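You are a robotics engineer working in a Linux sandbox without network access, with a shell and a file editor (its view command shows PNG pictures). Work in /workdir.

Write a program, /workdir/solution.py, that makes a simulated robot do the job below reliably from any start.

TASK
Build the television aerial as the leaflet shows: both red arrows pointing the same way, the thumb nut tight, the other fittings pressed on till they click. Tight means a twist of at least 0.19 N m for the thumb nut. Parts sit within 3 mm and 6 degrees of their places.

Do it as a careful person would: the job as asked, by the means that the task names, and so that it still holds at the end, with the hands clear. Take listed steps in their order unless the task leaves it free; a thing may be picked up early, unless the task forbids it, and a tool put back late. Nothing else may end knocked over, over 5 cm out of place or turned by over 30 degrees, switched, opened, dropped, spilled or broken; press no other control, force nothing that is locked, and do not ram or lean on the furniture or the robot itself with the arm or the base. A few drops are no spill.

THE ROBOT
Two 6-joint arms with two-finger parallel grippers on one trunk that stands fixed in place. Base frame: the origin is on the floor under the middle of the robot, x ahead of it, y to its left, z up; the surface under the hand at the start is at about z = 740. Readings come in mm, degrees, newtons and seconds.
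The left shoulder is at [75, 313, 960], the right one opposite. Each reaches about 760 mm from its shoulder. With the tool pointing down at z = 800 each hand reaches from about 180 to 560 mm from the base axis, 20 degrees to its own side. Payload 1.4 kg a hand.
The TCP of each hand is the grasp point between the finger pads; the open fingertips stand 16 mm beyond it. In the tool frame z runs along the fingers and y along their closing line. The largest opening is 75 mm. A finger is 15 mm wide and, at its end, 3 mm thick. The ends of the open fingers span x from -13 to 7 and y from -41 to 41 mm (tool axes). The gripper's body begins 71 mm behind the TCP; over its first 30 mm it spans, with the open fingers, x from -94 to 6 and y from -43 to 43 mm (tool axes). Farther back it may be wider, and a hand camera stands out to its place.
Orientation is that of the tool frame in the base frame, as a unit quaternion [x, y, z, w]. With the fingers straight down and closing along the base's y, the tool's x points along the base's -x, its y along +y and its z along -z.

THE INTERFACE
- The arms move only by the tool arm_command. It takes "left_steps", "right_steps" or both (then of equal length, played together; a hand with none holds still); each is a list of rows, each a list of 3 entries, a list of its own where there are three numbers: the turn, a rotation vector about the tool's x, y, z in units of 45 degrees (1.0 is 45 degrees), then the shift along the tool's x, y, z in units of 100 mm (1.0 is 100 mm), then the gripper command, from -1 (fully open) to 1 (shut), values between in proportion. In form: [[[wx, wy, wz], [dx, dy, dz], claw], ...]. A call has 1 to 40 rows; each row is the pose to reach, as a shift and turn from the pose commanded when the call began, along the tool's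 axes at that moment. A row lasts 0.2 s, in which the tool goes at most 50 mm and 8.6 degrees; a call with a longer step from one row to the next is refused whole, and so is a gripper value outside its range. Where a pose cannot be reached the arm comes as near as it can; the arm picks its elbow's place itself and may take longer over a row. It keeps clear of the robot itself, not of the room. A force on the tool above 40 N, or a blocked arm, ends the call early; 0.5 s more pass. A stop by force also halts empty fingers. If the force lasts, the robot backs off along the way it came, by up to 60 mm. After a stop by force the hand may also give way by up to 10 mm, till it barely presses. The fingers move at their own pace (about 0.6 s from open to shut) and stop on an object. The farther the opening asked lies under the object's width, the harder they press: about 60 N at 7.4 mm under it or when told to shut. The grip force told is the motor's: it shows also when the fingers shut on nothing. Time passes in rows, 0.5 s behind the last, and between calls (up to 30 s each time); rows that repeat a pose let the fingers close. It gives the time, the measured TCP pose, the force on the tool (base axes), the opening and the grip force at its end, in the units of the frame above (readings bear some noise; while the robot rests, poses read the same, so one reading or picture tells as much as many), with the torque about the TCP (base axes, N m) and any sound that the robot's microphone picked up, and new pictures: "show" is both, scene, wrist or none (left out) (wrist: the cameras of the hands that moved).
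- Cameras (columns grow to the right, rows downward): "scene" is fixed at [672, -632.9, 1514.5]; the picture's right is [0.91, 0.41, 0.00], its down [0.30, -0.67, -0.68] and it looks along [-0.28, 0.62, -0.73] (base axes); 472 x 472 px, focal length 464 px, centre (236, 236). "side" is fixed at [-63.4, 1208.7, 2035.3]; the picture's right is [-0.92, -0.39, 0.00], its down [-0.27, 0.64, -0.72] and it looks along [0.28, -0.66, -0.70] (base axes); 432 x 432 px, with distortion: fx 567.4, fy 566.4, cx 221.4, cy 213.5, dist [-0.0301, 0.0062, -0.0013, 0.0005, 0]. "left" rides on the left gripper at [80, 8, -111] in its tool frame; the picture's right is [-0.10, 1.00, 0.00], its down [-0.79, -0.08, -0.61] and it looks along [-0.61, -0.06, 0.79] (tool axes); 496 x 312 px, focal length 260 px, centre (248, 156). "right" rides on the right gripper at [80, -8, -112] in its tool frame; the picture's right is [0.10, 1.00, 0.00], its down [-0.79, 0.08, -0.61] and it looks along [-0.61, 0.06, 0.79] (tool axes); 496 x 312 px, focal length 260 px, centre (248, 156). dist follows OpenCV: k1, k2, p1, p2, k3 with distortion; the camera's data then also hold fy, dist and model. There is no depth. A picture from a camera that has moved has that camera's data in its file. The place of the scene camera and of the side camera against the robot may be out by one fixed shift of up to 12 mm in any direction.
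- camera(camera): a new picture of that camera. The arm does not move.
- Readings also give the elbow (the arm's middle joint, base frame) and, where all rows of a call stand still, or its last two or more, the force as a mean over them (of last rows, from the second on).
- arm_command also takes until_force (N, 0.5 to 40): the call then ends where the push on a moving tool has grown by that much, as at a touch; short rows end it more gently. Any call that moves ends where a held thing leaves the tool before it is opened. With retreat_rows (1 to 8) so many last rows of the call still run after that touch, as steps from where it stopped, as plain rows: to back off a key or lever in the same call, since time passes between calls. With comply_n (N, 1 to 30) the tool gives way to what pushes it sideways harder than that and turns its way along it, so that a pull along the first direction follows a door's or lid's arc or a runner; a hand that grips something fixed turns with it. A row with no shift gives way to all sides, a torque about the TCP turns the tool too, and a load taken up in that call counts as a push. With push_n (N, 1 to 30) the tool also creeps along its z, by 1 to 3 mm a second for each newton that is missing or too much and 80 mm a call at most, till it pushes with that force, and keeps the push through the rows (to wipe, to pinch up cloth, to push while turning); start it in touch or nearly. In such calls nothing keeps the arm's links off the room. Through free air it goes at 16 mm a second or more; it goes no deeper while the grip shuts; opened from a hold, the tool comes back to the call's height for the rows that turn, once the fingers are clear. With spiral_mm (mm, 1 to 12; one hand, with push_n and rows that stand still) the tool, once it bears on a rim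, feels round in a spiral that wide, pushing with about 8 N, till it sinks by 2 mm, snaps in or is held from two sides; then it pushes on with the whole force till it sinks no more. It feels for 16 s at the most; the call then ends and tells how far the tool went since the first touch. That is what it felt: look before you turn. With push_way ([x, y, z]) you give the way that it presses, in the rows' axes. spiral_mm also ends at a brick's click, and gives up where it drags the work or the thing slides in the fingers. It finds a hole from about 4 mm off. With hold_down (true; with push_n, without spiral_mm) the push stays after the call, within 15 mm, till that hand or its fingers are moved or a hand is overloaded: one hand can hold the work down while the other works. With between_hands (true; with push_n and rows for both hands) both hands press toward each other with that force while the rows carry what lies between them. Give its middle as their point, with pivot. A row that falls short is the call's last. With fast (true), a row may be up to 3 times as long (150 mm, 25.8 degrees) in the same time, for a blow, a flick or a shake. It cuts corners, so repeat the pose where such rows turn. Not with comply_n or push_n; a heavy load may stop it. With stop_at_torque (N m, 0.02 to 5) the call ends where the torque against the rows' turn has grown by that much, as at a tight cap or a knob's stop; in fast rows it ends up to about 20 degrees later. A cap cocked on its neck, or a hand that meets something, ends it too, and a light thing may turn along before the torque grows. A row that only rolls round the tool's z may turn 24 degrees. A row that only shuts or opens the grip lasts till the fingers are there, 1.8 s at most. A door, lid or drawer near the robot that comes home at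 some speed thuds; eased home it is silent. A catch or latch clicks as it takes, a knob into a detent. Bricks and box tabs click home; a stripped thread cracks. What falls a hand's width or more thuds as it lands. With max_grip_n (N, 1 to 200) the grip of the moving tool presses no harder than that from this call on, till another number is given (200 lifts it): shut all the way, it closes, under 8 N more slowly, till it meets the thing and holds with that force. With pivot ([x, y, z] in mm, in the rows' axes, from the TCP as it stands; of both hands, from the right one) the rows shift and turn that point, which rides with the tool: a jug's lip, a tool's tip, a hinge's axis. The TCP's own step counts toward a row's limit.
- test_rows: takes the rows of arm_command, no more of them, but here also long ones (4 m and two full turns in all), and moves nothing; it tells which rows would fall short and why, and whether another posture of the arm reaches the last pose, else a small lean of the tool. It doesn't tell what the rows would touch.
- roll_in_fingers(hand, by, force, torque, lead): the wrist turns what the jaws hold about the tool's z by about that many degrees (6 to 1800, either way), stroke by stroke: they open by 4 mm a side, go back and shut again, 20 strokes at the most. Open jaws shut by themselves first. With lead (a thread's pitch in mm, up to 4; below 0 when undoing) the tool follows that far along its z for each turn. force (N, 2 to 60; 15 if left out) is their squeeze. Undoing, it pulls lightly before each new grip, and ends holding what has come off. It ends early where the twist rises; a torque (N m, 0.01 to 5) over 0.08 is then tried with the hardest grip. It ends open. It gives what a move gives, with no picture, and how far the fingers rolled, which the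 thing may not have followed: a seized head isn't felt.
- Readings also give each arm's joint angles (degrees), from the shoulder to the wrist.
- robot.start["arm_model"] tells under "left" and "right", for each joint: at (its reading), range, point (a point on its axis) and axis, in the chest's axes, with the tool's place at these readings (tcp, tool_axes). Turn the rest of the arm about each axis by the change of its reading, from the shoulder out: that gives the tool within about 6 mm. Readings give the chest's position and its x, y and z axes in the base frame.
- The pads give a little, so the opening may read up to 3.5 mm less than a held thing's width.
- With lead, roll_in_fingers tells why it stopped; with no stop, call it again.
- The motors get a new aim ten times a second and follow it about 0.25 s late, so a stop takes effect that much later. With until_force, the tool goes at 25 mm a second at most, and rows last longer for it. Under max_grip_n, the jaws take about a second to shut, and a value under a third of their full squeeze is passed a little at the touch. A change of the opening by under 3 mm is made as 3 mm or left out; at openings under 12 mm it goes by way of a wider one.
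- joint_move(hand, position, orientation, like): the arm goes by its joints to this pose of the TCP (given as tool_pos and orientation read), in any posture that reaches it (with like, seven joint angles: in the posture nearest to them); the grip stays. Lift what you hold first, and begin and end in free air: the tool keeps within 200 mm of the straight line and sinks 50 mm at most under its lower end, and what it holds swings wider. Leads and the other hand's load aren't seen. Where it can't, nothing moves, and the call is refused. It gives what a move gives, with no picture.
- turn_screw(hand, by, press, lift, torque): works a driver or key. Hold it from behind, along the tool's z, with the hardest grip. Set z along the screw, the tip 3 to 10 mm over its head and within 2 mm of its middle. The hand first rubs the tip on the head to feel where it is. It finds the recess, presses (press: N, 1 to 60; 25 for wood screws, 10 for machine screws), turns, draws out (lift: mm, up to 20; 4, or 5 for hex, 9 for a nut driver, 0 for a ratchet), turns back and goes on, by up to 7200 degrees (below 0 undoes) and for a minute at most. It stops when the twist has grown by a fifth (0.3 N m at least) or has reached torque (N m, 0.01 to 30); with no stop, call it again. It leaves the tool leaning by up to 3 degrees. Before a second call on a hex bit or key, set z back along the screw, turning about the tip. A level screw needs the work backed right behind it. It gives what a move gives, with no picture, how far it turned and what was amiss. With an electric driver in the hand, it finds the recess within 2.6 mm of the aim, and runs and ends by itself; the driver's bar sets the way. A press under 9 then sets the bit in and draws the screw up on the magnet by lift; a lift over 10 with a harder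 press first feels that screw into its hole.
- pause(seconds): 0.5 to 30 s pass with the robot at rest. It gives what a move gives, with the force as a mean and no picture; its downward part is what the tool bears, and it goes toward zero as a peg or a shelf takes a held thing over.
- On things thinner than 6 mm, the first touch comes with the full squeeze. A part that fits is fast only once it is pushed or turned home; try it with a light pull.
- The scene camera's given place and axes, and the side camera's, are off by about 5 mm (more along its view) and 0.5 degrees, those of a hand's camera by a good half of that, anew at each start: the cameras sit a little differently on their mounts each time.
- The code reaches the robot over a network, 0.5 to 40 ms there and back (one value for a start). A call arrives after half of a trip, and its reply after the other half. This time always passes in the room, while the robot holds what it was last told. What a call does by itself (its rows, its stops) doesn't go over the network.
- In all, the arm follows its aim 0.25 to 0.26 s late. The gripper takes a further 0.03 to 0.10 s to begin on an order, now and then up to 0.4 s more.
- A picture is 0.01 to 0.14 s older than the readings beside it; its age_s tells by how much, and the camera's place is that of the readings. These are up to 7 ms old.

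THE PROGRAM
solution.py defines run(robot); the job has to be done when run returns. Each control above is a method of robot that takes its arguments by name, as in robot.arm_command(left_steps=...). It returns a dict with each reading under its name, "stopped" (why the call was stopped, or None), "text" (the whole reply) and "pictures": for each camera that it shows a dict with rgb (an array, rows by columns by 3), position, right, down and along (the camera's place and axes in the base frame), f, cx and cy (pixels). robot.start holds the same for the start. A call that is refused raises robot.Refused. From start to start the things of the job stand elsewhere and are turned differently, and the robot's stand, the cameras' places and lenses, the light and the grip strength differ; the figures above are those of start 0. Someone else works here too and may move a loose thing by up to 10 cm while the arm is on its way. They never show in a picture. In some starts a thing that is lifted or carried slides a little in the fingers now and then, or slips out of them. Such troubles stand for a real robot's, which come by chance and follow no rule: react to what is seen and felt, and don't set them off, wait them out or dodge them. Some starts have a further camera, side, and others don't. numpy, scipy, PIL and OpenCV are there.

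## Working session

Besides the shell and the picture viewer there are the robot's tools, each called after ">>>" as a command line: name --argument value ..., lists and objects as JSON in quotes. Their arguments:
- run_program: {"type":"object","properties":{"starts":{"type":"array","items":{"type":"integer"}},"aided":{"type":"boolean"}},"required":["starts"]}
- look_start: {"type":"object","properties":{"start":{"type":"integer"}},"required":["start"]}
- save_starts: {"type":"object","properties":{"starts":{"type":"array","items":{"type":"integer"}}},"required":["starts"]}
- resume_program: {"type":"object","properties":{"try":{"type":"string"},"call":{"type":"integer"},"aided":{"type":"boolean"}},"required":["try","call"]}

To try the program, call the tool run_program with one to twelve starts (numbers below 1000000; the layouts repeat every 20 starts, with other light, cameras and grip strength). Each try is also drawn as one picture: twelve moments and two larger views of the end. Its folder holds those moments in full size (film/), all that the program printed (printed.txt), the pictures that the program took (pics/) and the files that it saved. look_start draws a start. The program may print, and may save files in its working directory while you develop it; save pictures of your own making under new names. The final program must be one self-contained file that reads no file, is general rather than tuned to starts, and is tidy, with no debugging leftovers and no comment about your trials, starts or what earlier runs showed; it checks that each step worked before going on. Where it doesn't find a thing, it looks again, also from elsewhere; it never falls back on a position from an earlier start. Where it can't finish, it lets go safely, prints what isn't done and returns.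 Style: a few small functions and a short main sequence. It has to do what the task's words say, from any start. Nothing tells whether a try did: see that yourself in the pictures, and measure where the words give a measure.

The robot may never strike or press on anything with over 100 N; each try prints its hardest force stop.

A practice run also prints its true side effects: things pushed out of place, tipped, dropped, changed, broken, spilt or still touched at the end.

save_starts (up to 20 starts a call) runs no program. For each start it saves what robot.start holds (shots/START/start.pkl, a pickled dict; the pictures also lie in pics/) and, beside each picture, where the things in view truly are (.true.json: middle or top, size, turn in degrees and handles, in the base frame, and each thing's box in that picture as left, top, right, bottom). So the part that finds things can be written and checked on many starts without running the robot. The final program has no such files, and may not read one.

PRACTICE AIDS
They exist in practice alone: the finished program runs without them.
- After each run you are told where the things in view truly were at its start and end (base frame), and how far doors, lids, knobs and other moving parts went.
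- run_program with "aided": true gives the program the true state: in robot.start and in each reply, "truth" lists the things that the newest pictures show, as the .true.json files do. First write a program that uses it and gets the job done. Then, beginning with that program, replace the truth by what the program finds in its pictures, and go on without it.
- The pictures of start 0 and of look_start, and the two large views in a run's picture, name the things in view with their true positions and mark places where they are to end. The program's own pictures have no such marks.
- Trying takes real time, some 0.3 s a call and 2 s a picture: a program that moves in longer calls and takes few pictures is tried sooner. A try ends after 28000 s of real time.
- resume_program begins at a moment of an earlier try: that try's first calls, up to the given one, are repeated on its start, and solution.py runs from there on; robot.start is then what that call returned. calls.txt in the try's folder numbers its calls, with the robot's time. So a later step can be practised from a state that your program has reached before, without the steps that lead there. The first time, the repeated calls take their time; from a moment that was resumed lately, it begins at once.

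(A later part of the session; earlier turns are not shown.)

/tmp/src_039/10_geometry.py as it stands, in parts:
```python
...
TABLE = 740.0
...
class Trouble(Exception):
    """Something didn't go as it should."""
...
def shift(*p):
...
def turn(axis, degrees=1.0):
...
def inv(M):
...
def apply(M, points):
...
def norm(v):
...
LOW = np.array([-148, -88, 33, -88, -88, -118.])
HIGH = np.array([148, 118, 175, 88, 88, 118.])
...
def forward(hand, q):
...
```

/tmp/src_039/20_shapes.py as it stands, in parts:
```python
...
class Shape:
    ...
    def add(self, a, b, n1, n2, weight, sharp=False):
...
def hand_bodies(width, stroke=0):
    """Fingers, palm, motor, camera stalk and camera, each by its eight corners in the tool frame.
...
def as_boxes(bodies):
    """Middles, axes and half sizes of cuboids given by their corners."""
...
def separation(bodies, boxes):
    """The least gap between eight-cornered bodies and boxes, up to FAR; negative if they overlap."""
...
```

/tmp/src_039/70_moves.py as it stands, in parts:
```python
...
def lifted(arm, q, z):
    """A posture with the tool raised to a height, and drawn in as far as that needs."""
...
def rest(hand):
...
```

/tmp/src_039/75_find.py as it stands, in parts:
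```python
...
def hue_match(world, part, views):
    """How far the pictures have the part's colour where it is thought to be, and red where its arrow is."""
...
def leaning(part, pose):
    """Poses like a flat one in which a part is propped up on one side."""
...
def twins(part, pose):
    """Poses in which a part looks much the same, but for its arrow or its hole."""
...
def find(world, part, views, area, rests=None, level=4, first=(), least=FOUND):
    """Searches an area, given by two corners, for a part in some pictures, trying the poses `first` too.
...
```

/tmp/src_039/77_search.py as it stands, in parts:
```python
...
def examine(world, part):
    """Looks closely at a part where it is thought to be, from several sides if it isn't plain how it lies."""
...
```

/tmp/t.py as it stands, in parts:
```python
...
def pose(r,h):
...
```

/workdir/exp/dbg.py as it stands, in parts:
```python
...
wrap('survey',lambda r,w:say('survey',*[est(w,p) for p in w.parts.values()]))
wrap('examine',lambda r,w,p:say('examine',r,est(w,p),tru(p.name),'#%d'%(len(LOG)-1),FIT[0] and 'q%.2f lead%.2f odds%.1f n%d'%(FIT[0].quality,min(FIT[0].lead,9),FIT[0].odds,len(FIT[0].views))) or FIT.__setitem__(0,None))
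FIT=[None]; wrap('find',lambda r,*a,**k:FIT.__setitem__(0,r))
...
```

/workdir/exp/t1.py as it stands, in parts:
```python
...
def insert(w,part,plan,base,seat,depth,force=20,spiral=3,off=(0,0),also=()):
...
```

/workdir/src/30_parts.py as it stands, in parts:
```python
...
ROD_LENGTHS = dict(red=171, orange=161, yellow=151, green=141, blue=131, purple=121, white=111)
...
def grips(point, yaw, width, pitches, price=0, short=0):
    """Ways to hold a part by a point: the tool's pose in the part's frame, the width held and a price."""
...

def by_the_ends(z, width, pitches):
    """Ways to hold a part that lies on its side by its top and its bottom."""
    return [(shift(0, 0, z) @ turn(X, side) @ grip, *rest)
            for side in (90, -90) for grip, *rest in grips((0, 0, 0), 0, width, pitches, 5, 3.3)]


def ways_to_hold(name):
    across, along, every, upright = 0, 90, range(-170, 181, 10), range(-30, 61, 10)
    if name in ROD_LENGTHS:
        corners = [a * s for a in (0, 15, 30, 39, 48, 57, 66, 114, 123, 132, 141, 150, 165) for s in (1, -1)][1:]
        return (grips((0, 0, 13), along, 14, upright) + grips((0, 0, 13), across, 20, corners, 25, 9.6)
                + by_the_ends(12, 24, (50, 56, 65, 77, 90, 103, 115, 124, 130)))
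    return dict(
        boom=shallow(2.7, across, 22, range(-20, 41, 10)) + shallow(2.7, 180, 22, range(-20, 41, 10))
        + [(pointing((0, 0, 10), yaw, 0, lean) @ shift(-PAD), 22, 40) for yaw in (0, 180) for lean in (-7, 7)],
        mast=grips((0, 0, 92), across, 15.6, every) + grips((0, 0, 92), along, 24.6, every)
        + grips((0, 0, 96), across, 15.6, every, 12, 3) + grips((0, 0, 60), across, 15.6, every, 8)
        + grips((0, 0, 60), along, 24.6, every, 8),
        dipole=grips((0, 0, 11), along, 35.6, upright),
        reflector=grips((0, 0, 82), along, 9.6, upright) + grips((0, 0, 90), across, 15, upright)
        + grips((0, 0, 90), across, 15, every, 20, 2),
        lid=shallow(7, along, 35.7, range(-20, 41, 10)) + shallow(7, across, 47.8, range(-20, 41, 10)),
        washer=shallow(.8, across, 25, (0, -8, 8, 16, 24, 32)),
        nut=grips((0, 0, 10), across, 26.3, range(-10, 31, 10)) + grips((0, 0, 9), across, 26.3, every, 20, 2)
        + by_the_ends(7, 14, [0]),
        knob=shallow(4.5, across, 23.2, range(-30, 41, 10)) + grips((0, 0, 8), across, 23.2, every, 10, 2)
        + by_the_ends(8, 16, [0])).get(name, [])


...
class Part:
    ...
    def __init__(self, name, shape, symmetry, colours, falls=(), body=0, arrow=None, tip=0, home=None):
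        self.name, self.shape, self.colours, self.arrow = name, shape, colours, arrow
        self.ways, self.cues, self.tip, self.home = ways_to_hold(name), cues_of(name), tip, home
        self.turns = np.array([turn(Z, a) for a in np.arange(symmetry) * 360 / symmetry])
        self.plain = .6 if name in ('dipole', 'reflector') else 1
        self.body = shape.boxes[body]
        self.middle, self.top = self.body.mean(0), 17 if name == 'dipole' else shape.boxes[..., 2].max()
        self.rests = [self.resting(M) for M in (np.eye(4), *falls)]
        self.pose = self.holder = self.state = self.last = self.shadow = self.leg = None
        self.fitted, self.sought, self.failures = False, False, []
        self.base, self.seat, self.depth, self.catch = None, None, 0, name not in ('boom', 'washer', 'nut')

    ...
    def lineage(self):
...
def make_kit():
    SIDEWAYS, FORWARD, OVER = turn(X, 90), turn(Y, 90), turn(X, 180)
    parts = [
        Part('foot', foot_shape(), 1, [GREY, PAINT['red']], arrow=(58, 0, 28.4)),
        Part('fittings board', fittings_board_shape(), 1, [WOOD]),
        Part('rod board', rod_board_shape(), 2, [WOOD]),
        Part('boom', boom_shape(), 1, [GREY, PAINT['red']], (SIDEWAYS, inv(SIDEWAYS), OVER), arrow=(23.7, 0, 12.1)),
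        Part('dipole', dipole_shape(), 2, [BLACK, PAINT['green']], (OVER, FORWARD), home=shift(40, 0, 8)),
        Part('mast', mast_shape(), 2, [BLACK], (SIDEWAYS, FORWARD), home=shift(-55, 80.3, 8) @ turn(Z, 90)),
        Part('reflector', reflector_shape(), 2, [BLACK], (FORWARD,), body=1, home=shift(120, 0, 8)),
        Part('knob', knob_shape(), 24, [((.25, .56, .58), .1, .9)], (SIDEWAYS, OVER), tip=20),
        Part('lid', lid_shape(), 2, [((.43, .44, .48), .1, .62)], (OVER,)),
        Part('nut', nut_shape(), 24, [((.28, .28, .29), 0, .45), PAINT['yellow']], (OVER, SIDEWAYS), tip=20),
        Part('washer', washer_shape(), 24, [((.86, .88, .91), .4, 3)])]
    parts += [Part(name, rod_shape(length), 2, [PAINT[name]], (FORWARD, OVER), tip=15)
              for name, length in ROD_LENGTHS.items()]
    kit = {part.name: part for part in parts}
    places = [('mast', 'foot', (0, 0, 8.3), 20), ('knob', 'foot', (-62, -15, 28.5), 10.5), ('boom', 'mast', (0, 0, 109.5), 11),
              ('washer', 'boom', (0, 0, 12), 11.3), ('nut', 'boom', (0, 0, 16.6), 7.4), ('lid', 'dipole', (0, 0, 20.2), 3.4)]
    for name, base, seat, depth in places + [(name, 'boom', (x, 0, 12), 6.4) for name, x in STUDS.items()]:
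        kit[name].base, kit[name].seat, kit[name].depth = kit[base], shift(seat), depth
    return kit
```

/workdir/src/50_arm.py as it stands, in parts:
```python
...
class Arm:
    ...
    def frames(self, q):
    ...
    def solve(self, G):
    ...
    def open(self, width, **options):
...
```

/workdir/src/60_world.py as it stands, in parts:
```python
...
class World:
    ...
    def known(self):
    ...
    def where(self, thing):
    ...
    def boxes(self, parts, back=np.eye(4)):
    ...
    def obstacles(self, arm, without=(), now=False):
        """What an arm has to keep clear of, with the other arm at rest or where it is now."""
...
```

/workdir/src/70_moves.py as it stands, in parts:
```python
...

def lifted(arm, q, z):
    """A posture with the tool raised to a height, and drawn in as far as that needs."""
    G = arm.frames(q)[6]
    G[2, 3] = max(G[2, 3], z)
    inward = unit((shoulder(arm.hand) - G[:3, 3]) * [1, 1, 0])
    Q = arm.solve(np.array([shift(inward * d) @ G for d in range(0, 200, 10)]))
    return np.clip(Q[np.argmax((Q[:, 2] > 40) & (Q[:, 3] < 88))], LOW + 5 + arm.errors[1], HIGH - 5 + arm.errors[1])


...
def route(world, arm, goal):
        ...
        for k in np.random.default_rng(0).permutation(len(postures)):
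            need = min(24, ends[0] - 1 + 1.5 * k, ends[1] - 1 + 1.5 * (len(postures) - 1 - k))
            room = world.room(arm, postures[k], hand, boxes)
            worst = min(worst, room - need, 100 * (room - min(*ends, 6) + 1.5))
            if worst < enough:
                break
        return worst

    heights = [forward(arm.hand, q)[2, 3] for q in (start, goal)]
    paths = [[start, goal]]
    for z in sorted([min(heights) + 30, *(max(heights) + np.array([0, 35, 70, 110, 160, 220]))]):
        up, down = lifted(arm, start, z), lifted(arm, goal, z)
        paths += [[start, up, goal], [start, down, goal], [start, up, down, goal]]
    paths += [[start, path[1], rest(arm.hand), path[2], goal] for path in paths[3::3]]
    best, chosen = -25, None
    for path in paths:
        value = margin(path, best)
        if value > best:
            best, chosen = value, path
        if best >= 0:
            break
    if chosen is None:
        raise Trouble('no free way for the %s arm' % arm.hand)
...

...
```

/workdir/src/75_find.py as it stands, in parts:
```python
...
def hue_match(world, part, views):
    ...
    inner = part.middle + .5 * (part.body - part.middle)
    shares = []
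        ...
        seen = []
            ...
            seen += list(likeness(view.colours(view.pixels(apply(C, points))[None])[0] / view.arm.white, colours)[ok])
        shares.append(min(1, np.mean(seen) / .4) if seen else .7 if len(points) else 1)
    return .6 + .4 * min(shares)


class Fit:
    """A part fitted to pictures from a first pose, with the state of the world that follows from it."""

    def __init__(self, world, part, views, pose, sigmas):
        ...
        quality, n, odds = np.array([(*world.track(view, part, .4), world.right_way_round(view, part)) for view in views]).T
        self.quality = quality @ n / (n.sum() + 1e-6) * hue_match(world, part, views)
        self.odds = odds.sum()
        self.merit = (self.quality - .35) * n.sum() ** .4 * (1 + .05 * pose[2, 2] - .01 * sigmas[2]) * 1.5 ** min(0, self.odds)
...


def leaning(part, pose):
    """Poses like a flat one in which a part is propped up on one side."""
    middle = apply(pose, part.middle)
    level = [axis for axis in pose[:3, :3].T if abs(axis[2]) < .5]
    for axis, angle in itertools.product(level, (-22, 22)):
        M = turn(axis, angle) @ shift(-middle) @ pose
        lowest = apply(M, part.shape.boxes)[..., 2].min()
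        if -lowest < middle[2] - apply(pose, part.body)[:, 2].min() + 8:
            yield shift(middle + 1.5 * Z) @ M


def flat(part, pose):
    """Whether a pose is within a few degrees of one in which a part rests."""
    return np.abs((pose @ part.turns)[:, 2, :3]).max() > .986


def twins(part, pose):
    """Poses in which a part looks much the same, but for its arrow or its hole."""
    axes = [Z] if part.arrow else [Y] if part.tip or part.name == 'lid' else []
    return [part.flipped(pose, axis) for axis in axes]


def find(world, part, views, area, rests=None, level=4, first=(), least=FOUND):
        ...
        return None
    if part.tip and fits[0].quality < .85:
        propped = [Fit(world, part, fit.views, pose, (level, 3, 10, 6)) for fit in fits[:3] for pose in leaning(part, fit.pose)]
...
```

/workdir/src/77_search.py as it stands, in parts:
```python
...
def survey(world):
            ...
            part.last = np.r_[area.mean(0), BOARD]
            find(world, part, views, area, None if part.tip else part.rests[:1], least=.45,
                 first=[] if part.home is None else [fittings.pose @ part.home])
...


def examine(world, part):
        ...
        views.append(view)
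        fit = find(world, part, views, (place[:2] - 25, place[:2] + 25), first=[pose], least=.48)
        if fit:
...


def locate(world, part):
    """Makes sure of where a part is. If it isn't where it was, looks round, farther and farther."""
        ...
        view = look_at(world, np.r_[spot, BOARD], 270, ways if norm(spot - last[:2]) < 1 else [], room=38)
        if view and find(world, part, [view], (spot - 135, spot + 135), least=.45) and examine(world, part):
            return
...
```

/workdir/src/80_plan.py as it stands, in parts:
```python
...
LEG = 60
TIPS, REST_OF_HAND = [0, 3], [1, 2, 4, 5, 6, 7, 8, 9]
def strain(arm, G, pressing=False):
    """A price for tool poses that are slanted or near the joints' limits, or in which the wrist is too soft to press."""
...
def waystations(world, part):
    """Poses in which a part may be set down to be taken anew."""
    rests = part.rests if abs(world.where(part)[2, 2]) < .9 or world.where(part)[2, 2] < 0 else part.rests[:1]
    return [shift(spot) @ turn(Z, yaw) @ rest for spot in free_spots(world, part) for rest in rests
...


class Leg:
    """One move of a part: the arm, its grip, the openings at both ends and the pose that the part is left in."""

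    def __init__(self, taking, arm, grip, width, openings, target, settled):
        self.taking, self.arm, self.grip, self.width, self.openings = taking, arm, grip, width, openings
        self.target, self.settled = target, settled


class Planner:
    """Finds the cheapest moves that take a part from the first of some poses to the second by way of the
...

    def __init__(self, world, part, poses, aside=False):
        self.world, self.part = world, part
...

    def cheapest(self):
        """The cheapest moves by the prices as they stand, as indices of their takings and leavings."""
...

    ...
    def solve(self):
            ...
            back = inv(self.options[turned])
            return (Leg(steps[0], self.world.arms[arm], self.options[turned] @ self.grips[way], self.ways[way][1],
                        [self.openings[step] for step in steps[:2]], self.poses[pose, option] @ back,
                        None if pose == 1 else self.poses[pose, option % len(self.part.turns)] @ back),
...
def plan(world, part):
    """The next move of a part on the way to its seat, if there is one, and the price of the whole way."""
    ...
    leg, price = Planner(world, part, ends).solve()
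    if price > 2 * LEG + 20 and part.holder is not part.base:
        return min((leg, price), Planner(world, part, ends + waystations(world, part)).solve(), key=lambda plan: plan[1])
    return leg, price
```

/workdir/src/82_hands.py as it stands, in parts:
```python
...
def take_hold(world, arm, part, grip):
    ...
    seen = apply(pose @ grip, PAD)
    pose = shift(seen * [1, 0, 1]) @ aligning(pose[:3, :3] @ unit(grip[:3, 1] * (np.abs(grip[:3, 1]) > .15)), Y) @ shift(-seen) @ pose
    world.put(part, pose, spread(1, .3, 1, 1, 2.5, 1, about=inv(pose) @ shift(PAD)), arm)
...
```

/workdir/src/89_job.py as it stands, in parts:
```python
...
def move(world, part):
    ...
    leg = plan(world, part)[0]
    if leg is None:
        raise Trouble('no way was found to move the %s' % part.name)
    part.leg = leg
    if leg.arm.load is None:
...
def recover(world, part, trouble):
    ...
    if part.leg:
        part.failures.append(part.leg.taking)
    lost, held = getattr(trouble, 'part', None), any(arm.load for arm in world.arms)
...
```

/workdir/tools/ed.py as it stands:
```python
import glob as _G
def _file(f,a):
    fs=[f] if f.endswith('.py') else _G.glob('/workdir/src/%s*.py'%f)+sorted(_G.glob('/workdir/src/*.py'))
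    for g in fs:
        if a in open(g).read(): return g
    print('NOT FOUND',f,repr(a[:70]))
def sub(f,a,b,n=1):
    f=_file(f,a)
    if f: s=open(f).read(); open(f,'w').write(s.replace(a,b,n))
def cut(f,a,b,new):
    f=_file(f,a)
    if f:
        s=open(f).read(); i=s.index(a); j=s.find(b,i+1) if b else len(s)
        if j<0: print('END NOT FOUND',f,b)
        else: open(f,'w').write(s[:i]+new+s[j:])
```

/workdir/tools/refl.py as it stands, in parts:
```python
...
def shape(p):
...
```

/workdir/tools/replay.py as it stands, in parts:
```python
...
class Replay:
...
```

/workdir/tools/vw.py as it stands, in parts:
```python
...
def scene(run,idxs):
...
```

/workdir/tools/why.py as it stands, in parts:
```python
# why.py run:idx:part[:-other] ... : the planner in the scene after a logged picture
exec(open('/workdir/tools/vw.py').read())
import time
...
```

```bash
cd /workdir; python - <<'EOF'
exec(open('/workdir/tools/ed.py').read())
# parts
sub('30','''def by_the_ends(z, width, pitches):
    """Ways to hold a part that lies on its side by its top and its bottom."""
    return [(shift(0, 0, z) @ turn(X, side) @ grip, *rest)
            for side in (90, -90) for grip, *rest in grips((0, 0, 0), 0, width, pitches, 5, 3.3)]
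''','''def by_the_ends(z, width, pitches, x=0, yaw=0, short=3.3):
    """Ways to hold a part that lies on its side by its top and its bottom."""
    return [(shift(x, 0, z) @ turn(X, side) @ grip, *rest)
            for side in (90, -90) for grip, *rest in grips((0, 0, 0), yaw, width, pitches, 5, short)]


def by_the_bars(part, pose):
    """Makeshift ways to take a part, as it now lies, by one of its bars."""
    ways = []
    for middle, axes, half in zip(*as_boxes(apply(pose, part.shape.boxes))):
        axis, count = axes[:, half.argmax()], int(half.max() / 14) + 1
        if 1.5 < half.min() and np.median(half) < 2.5 and half.max() > 20 and abs(axis[2]) < .5:
            heading = turn(Z, np.degrees(np.arctan2(axis[1], axis[0]))) @ turn(Y, -np.degrees(np.arcsin(axis[2])))
            ways += [(inv(pose) @ shift(middle + along * axis) @ heading @ turn(X, lean) @ grip, *rest)
                     for along in np.linspace(9 - half.max(), half.max() - 9, min(count, 3)) for lean in (-15, 0, 15)
                     for yaw in (0, 180) for grip, *rest in grips((0, 0, 0), yaw, 2 * half.min(), (-20, 5, 30), 60, 2)]
    return ways
''')
sub('30',"for lean in (-7, 7)],\n","for lean in (-7, 7)]\n        + [way for x in (-24, 24) for yaw in (0, 180) for way in by_the_ends(6, 12, (-15, 0, 15, 30), x, yaw, 7.5)],\n")
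sub('30',"arrow=(23.7, 0, 12.1))","arrow=(23.7, 0, 12.1), tip=42)")
sub('30',"self.plain = .6 if name in ('dipole', 'reflector') else 1","self.plain = .6 if name in ('dipole', 'reflector') else .85 if name in ROD_LENGTHS else 1")
# find
sub('75',"[Y] if part.tip or part.name == 'lid'","[Y] if part.cues or part.name == 'lid'")
sub('75',"    if part.tip and fits[0].quality < .85:","    if part.base and fits[0].quality < (.85 if part.cues else .6):")
sub('77',"None if part.tip else","None if part.cues else")
sub('75',"    return .6 + .4 * min(shares)\n","    return np.interp(min(shares), (0, .25, 1), (.3, .7, 1))\n")
sub('75','''class Fit:''','''def has_room(world, part):
    """Whether a part's middle lies outside the leaflet and the things whose places are sure."""
    sure = [other for other in world.known() if other is not part and other.sought]
    middle, axes, half = as_boxes(np.r_[world.fence, world.boxes(sure)])
    return not (np.abs((world.middle(part) - middle)[:, None] @ axes)[:, 0] < half + 2).all(1).any()


class Fit:''')
sub('75',"* hue_match(world, part, views)\n","* hue_match(world, part, views) * has_room(world, part)\n")
cut('75','def leaning(','def twins(','''def leaning(part, pose):
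    """A flat pose, and those like it in which a part is propped up on one side."""
    middle = apply(pose, part.middle)
    level = [axis for axis in pose[:3, :3].T if abs(axis[2]) < .5]
    for axis, angle in [(X, 0), *itertools.product(level, (-22, 22))]:
        M = turn(axis, angle) @ shift(-middle) @ pose
        lowest = apply(M, part.shape.boxes)[..., 2].min()
        if -lowest < middle[2] - apply(pose, part.body)[:, 2].min() + 8:
            yield shift(middle + 1.5 * Z) @ M


def flat(part, pose):
    """Whether a pose is as good as one in which a part rests."""
    return min(np.ptp(part.body @ (M[2, :3] - rest[2, :3])) for M in pose @ part.turns for rest in part.rests) < 5


''')
sub('77',"first=[pose], least=.48)","first=[pose], least=.48 * max(part.plain, .85))")
sub('77',"(spot - 135, spot + 135), least=.45)","(spot - 135, spot + 135), least=.45 * max(part.plain, .85))")
sub('77','''def locate(''','''def examine_neighbours(world, part):
    """Looks at the loose things close to a part, which may have been knocked or mistaken."""
    for other in world.known():
        loose = other.base and not other.holder and other is not part
        if loose and separation(world.boxes([other]), as_boxes(world.boxes([part]))) < 30:
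            examine(world, other)


def locate(''')
# plan
cut('80','class Leg:','class Planner:','''class Leg:
    """One move of a part: the arm, its grip, the openings at both ends and the pose that the part is left in."""

    def __init__(self, arm, grip, width, openings, source, target, settled):
        self.arm, self.grip, self.width, self.openings = arm, grip, width, openings
        self.source, self.target, self.settled = source, target, settled


''')
cut('80',"    def __init__(self, world, part, poses, aside=False):","    def cheapest(",'''    def __init__(self, world, part, poses, aside=False, makeshifts=()):
        self.world, self.part, self.openings, self.free = world, part, {}, {0, 1}
        self.goals = np.arange(len(poses)) > 1 if aside else np.arange(len(poses)) == 1
        self.boxes = [world.obstacles(arm, [part]) for arm in world.arms]
        own, held = as_boxes(part.shape.boxes), part.holder in world.arms
        self.ways = [(inv(part.pose), part.leg.width, 0)] if held else []
        self.ways += [way for way in [*part.ways, *makeshifts] if separation(apply(way[0], hand_bodies(way[1], 7)[REST_OF_HAND]), own) > 1]
        self.grips = np.array([way[0] for way in self.ways])
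        tips, axis = np.array([0, part.tip, -part.tip] if part.tip else [0]), X if part.arrow else Y
        self.options = np.array([M @ shift(part.middle) @ turn(axis, tip) @ shift(-part.middle) for tip in tips for M in part.turns])
        self.poses = np.array(poses)[:, None] @ self.options
        lowest = (self.poses[:, :, 2, :3] @ part.body.T).min(-1) + self.poses[:, :, 2, 3]
        self.poses[2:, len(part.turns):, 2, 3] += (lowest[:, :1] - lowest)[2:, len(part.turns):]
        prices = np.array([self.strains(k) for k in range(len(poses))])
        tipped = np.repeat(tips != 0, len(part.turns))[:, None]
        self.prices = np.array([np.where(tipped, np.inf, prices), prices + 15 * tipped])
        self.prices[1, 0] = self.prices[0, 1] = np.inf
        self.prices[1, 1, :, len(part.turns):] = self.prices[1, 1, ..., [way[1] < 5 for way in self.ways]] = np.inf
        if held:
            taking = (0, 0, world.arms.index(part.holder), 0, 0)
            self.prices[0, 0] = np.inf
            self.prices[taking], self.openings[taking] = 0, None

    def strains(self, pose):
        """Prices by arm, turn and grip at one pose; the hand's poses in moves that have failed cost more."""
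        G = self.poses[pose, :, None] @ self.grips
        clear = (G[..., 2, :3] @ hand_bodies(30)[[2, 6, 9], :].reshape(-1, 3).T).min(-1) + G[..., 2, 3] > TABLE + 3
        prices = np.full((len(self.world.arms),) + clear.shape, np.inf)
        for k, arm in enumerate(self.world.arms):
            prices[k, clear] = strain(arm, G[clear], pose == 1 and self.part.catch)
            for F in [end @ leg.grip for leg in self.part.failures if leg.arm is arm for end in (leg.source, leg.target)]:
                prices[k] += 30 * np.exp(-(((G - F) * (2, 2, 2, .02)) ** 2).sum((-1, -2)))
        if pose == 1 and self.part.name == 'nut':
            prices += 500 / ((prices < np.inf).sum(1, keepdims=True) + 1e-3)
        return prices

''')
sub('80',"Leg(steps[0], self.world.arms[arm], self.options[turned]","Leg(self.world.arms[arm], self.options[turned]")
sub('80',"for step in steps[:2]], self.poses[pose, option] @ back,","for step in steps[:2]], self.poses[0, 0], self.poses[pose, option] @ back,")
sub('80',"    rests = part.rests if abs(world.where(part)[2, 2]) < .9 or world.where(part)[2, 2] < 0 else part.rests[:1]","    rests = part.rests[:1] if world.where(part)[2, 2] > .9 or part.name == 'boom' else part.rests")
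cut('80',"    if price > 2 * LEG + 20 and",None,'''    if price > 2 * LEG + 20 and part.holder is not part.base:
        poses, bars = ends + waystations(world, part), by_the_bars(part, ends[0])
        leg, price = min((leg, price), Planner(world, part, poses).solve(), key=lambda plan: plan[1])
        if leg is None and bars:
            return Planner(world, part, poses, makeshifts=bars).solve()
    return leg, price
''')
sub('89',"part.failures.append(part.leg.taking)","part.failures.append(part.leg)")
sub('89',"    if leg is None:\n        raise Trouble('no way was found","    if leg is None:\n        examine_neighbours(world, part)\n        raise Trouble('no way was found")
sub('82',"(np.abs(grip[:3, 1]) > .15)","(np.abs(grip[:3, 1]) > .15 * (arm.width > 5))")
# route
cut('70',"    heights = [forward(arm.hand, q)[2, 3] for q in (start, goal)]","    best, chosen = -25","""    heights = [forward(arm.hand, q)[2, 3] for q in (start, goal)]
    backs = [within_limits(arm, arm.solve(arm.frames(q)[6] @ shift(-70 * Z))) for q in (start, goal)]
    paths, detours = [[start, goal]], []
    for z in sorted([min(heights) + 30, *(max(heights) + np.array([0, 35, 70, 110, 160, 220]))]):
        up, down, back_up, back_down = (lifted(arm, q, z) for q in (start, goal, *backs))
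        paths += [[start, up, goal], [start, down, goal], [start, up, down, goal]]
        detours += [[start, up, rest(arm.hand), down, goal], [start, up, back_down, backs[1], goal], [start, backs[0], back_up, down, goal]]
""")
sub('70',"    for path in paths:\n        value","    for path in paths + detours:\n        value")
sub('70',"    return np.clip(Q[np.argmax((Q[:, 2] > 40) & (Q[:, 3] < 88))], LOW + 5 + arm.errors[1], HIGH - 5 + arm.errors[1])\n","    return within_limits(arm, Q[np.argmax((Q[:, 2] > 40) & (Q[:, 3] < 88))])\n")
sub('70',"def lifted(","def within_limits(arm, q):\n    return np.clip(q, LOW + 5 + arm.errors[1], HIGH - 5 + arm.errors[1])\n\n\ndef lifted(")
EOF
python tools/why.py 039_start26:121:yellow 039_start27:211:blue 039_start33:47:boom | sed 's/  */ /g'; sed -i "s/_F=Fit.__init__/_F=Fit.__init__/" /tmp/t.py
```

```text
039_start26:121:yellow 305 ('left', np.float64(4.499999999999943), array([ 5., 21., 140., 5., 4., 94.]), array([491., 466., 755.]), np.float64(0.0)) 4s
039_start27:211:blue None None 3s
53 of 53 (2, 386, 2, 6, 53)
 l 20 [-0. 0. -1.] 0 inf lee46 [ 0 18 40 -1 19 40 40 40 40 26 40 40] 109
 l 20 [ 0.1 -0. -1. ] 0 inf lee37 [ 0 19 40 -1 20 40 40 40 38 9 40 40] 113
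 l 20 [-0.2 0. -1. ] 1 inf lee36 [ 0 17 40 -1 18 40 40 40 40 40 40 40] 108
 l 20 [-0.3 0. -0.9] 3 inf lee25 [ 0 16 40 -1 17 35 34 40 40 40 40 40] 95
 l 20 [-0.5 0.1 -0.9] 5 inf lee14 [ 0 16 28 -1 16 24 22 33 40 40 40 40] 77
 l 24 [ 0.5 -0.3 -0.8] 9 inf lee21 [-1 14 31 0 15 40 30 37 40 32 18 40] 60
 l 24 [ 0.4 -0.5 -0.8] 10 inf lee33 [-1 9 14 0 9 31 10 40 40 35 36 40] 58
 l 24 [ 0.5 -0. -0.9] 24 inf lee8 [-1 17 40 0 18 40 38 33 40 29 18 40] 63
 l 24 [ 0.5 0.4 -0.8] 31 inf lee7 [ 0 11 32 -1 9 11 8 14 40 40 8 40] 58
 r 24 [ 0.5 0.6 -0.6] 49 inf lee7 [-1 12 28 0 13 40 20 21 40 16 5 40] 77
039_start33:47:boom 226 ('right', 12, array([ 45., 35., 111., 34., -0., -76.]), array([ 359., -169., 748.]), np.float64(0.74)) 1s
```

```bash
cd /workdir; python - <<'EOF'
exec(open('/workdir/tools/ed.py').read())
sub('75',"if other is not part and other.sought]","if part not in other.lineage() and (other.sought or other.fitted)]")
sub('75',"* has_room(world, part)\n","* (not part.base or has_room(world, part))\n")
EOF
cat > /tmp/t.py <<'EOF'
exec(open('/workdir/tools/vw.py').read())
import time
for run,n,idx,c in (('039_start30','white',[171],None),('039_start30','white',[172,173],(490,377)),('039_start30','white',[175,176,177],(307,85)),('039_start30','white',[188,189,190],(430,-53)),('039_start30','white',[202,203,204],(559,-91)),
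   ('039_start27','white',[210,211],(287,338)),('039_start27','blue',[203,204,205],(287,338)),('039_start27','blue',[206,207,208],(287,338)),('039_start27','blue',[209,210,211],(287,338)),('039_start26','purple',[116,117,118],(385,425)),('039_start33','boom',[44,45],(323,-66))):
    w,V,L=scene(run,idx); p=w.parts[n]; t=time.time(); m=25 if c else 135; c=c or (440,333)
    r=find(w,p,V,(np.subtract(c,m),np.add(c,m)),least=.41); T=L[-1]['truth'].get(n)
    print(run,n,idx,r and (w.middle(p).round(),round(np.degrees(np.arccos(p.pose[2,2]))),'q%.2f lead%.2f odds%.1f'%(r.quality,r.lead,r.odds)),T and (T['centre'],T['tilt']),'%.1fs'%(time.time()-t))
EOF
python /tmp/t.py
```

```text
039_start30 white [171] (array([486., 377., 748.]), 79, 'q0.71 lead1.68 odds0.8') ([490.0, 377.0, 748.0], 91) 1.8s
039_start30 white [172, 173] (array([485., 380., 743.]), 84, 'q0.44 lead1.69 odds1.9') ([490.0, 377.0, 748.0], 91) 0.9s
039_start30 white [175, 176, 177] None ([490.0, 377.0, 748.0], 91) 2.1s
039_start30 white [188, 189, 190] (array([444., -73., 747.]), 92, 'q0.41 lead1.10 odds0.2') ([490.0, 377.0, 748.0], 91) 2.4s
039_start30 white [202, 203, 204] None ([490.0, 377.0, 748.0], 91) 2.0s
039_start27 white [210, 211] (array([286., 337., 750.]), 53, 'q0.60 lead1.19 odds0.0') ([611.0, 360.0, 747.0], 90) 2.1s
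039_start27 blue [203, 204, 205] (array([286., 339., 754.]), 56, 'q0.55 lead1.01 odds-0.4') ([289.0, 334.0, 753.0], 125) 2.5s
039_start27 blue [206, 207, 208] (array([288., 342., 747.]), 90, 'q0.47 lead1.54 odds0.0') ([289.0, 334.0, 753.0], 125) 2.3s
039_start27 blue [209, 210, 211] (array([286., 339., 754.]), 123, 'q0.50 lead1.20 odds1.9') ([289.0, 334.0, 753.0], 125) 2.6s
039_start26 purple [116, 117, 118] (array([418., 433., 760.]), 180, 'q0.50 lead1.89 odds0.0') ([394.0, 431.0, 755.0], 90) 2.8s
039_start33 boom [44, 45] (array([325., -62., 751.]), 90, 'q0.71 lead2.47 odds0.0') ([323.0, -66.0, 751.0], 90) 2.3s
```

```bash
cd /workdir; python - <<'EOF'
exec(open('/workdir/tools/ed.py').read())
sub('75',"""        shares.append(min(1, np.mean(seen) / .4) if seen else .7 if len(points) else 1)""","""        unseen = 0 if points is inner and part.base else .7 if len(points) else 1
        shares.append(np.mean(seen) / .4 if seen else unseen)""")
EOF
cat > tools/sv.py <<'EOF'
# sv.py runs...: replays the survey and compares it with the truth
import sys; sys.path.insert(0,'/workdir/tools'); from replay import *
import glob,time
for run in sys.argv[1:]:
    G={'LOUD':True}; exec(''.join(open(f).read() for f in sorted(glob.glob('/workdir/src/[1-8]*.py'))+['/workdir/exp/common.py']),G)
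    R=Replay(run); th=G['truths'](R.start); w=G['World'](R); fo=G['Arm'].follow; G['Arm'].follow=lambda *a,**k:fo(*a,**k) or True; t=time.process_time()
    try: G['survey'](w)
    except End: print('(end)',end='')
    o=[]
    for n,p in w.parts.items():
        if n in th:
            if p.pose is None: o.append(n+':none'+('*' if th[n]['tilt']>10 else '')); continue
            d=np.linalg.norm(w.middle(p)[:2]-th[n]['centre'][:2]); tl=np.degrees(np.arccos(np.clip(p.pose[2,2],-1,1)))
            if d>14 or abs(tl-th[n]['tilt'])>5: o.append('%s:d%d,t%d/%d'%(n,d,tl,th[n]['tilt']))
    print(run,'%ds'%(time.process_time()-t),*o,flush=True)
EOF
./par tools/sv.py 039_start{26,27,29,30,31,32,33,34} 037_start{20,21,22,23,28} 036_start{24,25}
```

```text
039_start26 27s white:d268,t89/69
039_start29 32s
039_start31 25s
039_start33 21s white:none*
037_start20 24s
037_start22 26s
037_start28 28s
036_start25 30s
039_start27 29s knob:d2,t78/90 blue:d5,t67/125 white:none*
039_start30 33s boom:d4,t5/0 orange:none yellow:none green:none white:none*
039_start32 25s
039_start34 24s
037_start21 26s
037_start23 26s nut:d0,t10/0
036_start24 39s knob:none lid:d19,t0/0 nut:d102,t90/0 washer:none
```

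```bash
cd /workdir; python - <<'EOF'
exec(open('/workdir/tools/ed.py').read())
sub('75',"    if part.base and fits[0].quality <","    if part.base and not rests and fits[0].quality <")
EOF
./mk dbg r1; time ./par tools/p.py 35 36 | cut -c1-400; W=130 ./rp "SITS\|TROUBLE" 039_start34 039_start31 | tail -30
```

```text
15 43s mas:R0>0(429,-87)L29>29 L29(480,10,78) kno:R0>0 boo:L10>10 was:R24>24 nut:R29>29 dip:R10>10 ref:R29>29 lid:R10>10 red:L29>29 ora:L37>45y(386,-233)R24>50y(417,-359)R20>20 yel:L20>20 gre:L0>0(431,350)L41>33y(421,356)L20>20 blu:L24>50y(413,288)L20>20 pur:L20>20 whi:L24>24y(373,372)L33>42y(413,288)L10>10
16 10s mas:L40>40 L20(440,70,66) kno:R0>0 boo:L0>0 was:R24>24 nut:R29>29 dip:R10>10 ref:R20>20 lid:R10>10 red:L10>10 ora:L10>10 yel:L10>10 gre:L10>10 blu:L10>10 pur:L10>10 whi:L24>24y(369,459)L42>48y
== 039_start34
 105.3 SITS mast(491 110 816 y110 t1) T(493 110 815 y-70 t0 z748) [-0.03 -0.02 0.98 0.09 -0.11 0.28]
 228.1 SITS knob(477 -39 777 y80 t1) T(481 -39 776 y121 t0 z768) [-0.02 -0.03 0.49 0.04 -0.18 0. ]
 278.9 SITS boom(476 28 867 y79 t1) T(478 28 868 y80 t0 z858) [0.01 -0.09 -0.15 0.25 -0.46 -0.33]
 317.6 SITS washer(476 25 871 y80 t1) T(477 25 873 y-7 t0 z870) [0.03 0.05 -0.45 -0.32 -0.09 -0. ]
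 655.3 SITS dipole(453 -103 882 y80 t2) T(455 -101 882 y80 t0 z870) [-0. -0.07 0.07 -0.2 -0.03 0.28]
 696.0 SITS reflector(446 -152 920 y80 t1) T(446 -151 919 y-100 t0 z870) [0.07 -0.03 0.51 -1.2 -0.07 -0.32]
 734.6 SITS lid(455 -103 895 y80 t2) T(455 -101 897 y80 t0 z890) [-0.04 0.1 -0.68 -0.1 0. -0.09]
 784.4 SITS red(463 -57 882 y80 t1) T(463 -56 882 y-100 t0 z870) [-0.21 -0.05 0.34 -0.24 0.29 0.46]
 802.6 TROUBLE the orange has shifted too far in the fingers orange(523 392 777 y-2 t24) T(521 391 780 y-2 t1 z768)
END of tape arm_command
== 039_start31
 108.4 SITS mast(474 141 814 y-87 t0) T(476 138 815 y-87 t0 z748) [-0.01 0.13 -0.12 -0.3 0.03 0.21]
END of tape camera
real	0m44.348s
user	0m54.858s
sys	0m0.472s
```

```bash
cd /workdir; grep -A9 "SAVED red" /tmp/rp_039_start34.txt | sed 's/  */ /g' | cut -c1-170; echo; ./seg 34 "SAVED red" "hold" 170; echo; tail -5 /tmp/rp_039_start31.txt | sed 's/  */ /g'| cut -c1-200;  ./seg 31 "SAVED mast" "slid" 170
```

```text
 784.4 SAVED red call -1
 789.8 examine True orange(525 394 760 y-2 t0) T(525 393 760 y-1 t0 z748) #105 q0.62 lead1.88 odds0.9 n1
 789.8 plan orange left final 20 [36, 36] [ 13. 37. 114. -9. 9. 12.] [-30. 51. 55. 60. 37. 65.] cpu0.1
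 794.9 see #106 oran0.53
 796.5 see #107 oran0.51
 800.1 hold 18.9 [-1.1 -0.3 1.6] [ 0.49 -0. 0.46 -0. -0.01 -0. ]
 802.6 load #108 oran0.76 [-2.46 -0.07 -1.91 -0.19 22.65 0. ] 18.9
Trying again: the orange has shifted too far in the fingers
 802.6 TROUBLE the orange has shifted too far in the fingers orange(523 392 777 y-2 t24) T(521 391 780 y-2 t1 z768)
END of tape arm_command

 789.8 examine True orange(525 394 760 y-2 t0) T(525 393 760 y-1 t0 z748) #105 q0.62 lead1.89 odds0.9 n1
 789.8 plan orange left final 20 [36 36] [13 37 114 -9 9 12] [-30 51 55 60 37 65] cpu0.1
 794.9 see #106 oran0.53
 796.5 see #107 oran0.51
 800.1 hold 18.9 [-1.1 -0.3 1.6] [0.5 -0 0.45 0 -0.01 -0 ]

 195.4 load #33 foot0.95 knob0.68 [ 0.04 -0.03 0.46 -0.15 1.97 0.02] 22.2
 196.9 above [-0.21 0.05 -0.16 -0.25 0.13 0.15] [ 0.01 -0.36 0.63 -0.51 0.11 0.16]
 205.0 pressed False [ 2.73 -1.42 -3.01 -1.43 -0.25 -0. ]
 205.0 entered [ 2.73 -1.42 -3.01 -1.43 -0.25 -0. ] [-0.9 -0.6 11.6]
END of tape camera
```

```bash
cd /workdir && ls && wc -l src/*.py && ./seg 34 "SAVED red" "SAVED orange" 200 | head -60
```

```text
exp
lg
mk
par
pics
rp
runs
seg
shots
solution.py
src
start0
tools
v
   155 src/10_geometry.py
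   123 src/20_shapes.py
   217 src/30_parts.py
   184 src/40_view.py
   186 src/50_arm.py
   237 src/60_world.py
   121 src/70_moves.py
   197 src/75_find.py
   116 src/77_search.py
   189 src/80_plan.py
   270 src/82_hands.py
   161 src/84_foot.py
   103 src/86_nut.py
    95 src/89_job.py
    14 src/90_main.py
  2368 total
 789.8 examine True orange(525 394 760 y-2 t0) T(525 393 760 y-1 t0 z748) #105 q0.62 lead1.89 odds0.9 n1
 789.8 plan orange left final 20 [36 36] [13 37 114 -9 9 12] [-30 51 55 60 37 65] cpu0.1
 794.9 see #106 oran0.53
 796.5 see #107 oran0.51
 800.1 hold 18.9 [-1.1 -0.3 1.6] [0.5 -0 0.45 0 -0.01 -0 ]
 802.6 load #108 oran0.45 [0.16 0.02 -0.36 0.46 1.64 -0.23] 18.9
 809.8 load #109 boom0.83 oran0.46 [0.37 -0.03 -0.22 0.54 -0.02 -0.51] 18.9 E[0.9 -0.6 0 ]
 811.8 load #110 foot0.98 boom0.78 oran0.54 [0.78 -0.06 -0.26 0.52 -0.4 -0.59] 18.9 E[-0.3 -1.7 0.2]
 814.7 above [-0.18 -0.28 -2.61 -0.14 0.15 0.01] [0.03 -0.15 -0.26 0.23 0.1 0.01]
 817.4 wiped [0.85 0.91 5.17 0.51 -0.58 -0.05] [0.8 -0.6 1.8]
 822.8 ! left None ['heard: snap'] False [-0.6 0.5 14.7] 18.9
 824.1 pressed True [1.74 0.03 -0.57 0.6 -0.46 -0.09]
 824.1 entered [1.74 0.03 -0.57 0.6 -0.46 -0.09] [-3.7 1.8 -1.3]
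 827.3 confirm True #111 foot0.98 boom0.83 oran0.58 [-0.1 -0.08 0.14 -0.54 0.41 -0.7 ]
 827.3 SITS orange(469 -21 882 y79 t1) T(469 -21 882 y-99 t0 z870) [-0.1 -0.08 0.14 -0.54 0.41 -0.7 ]
```

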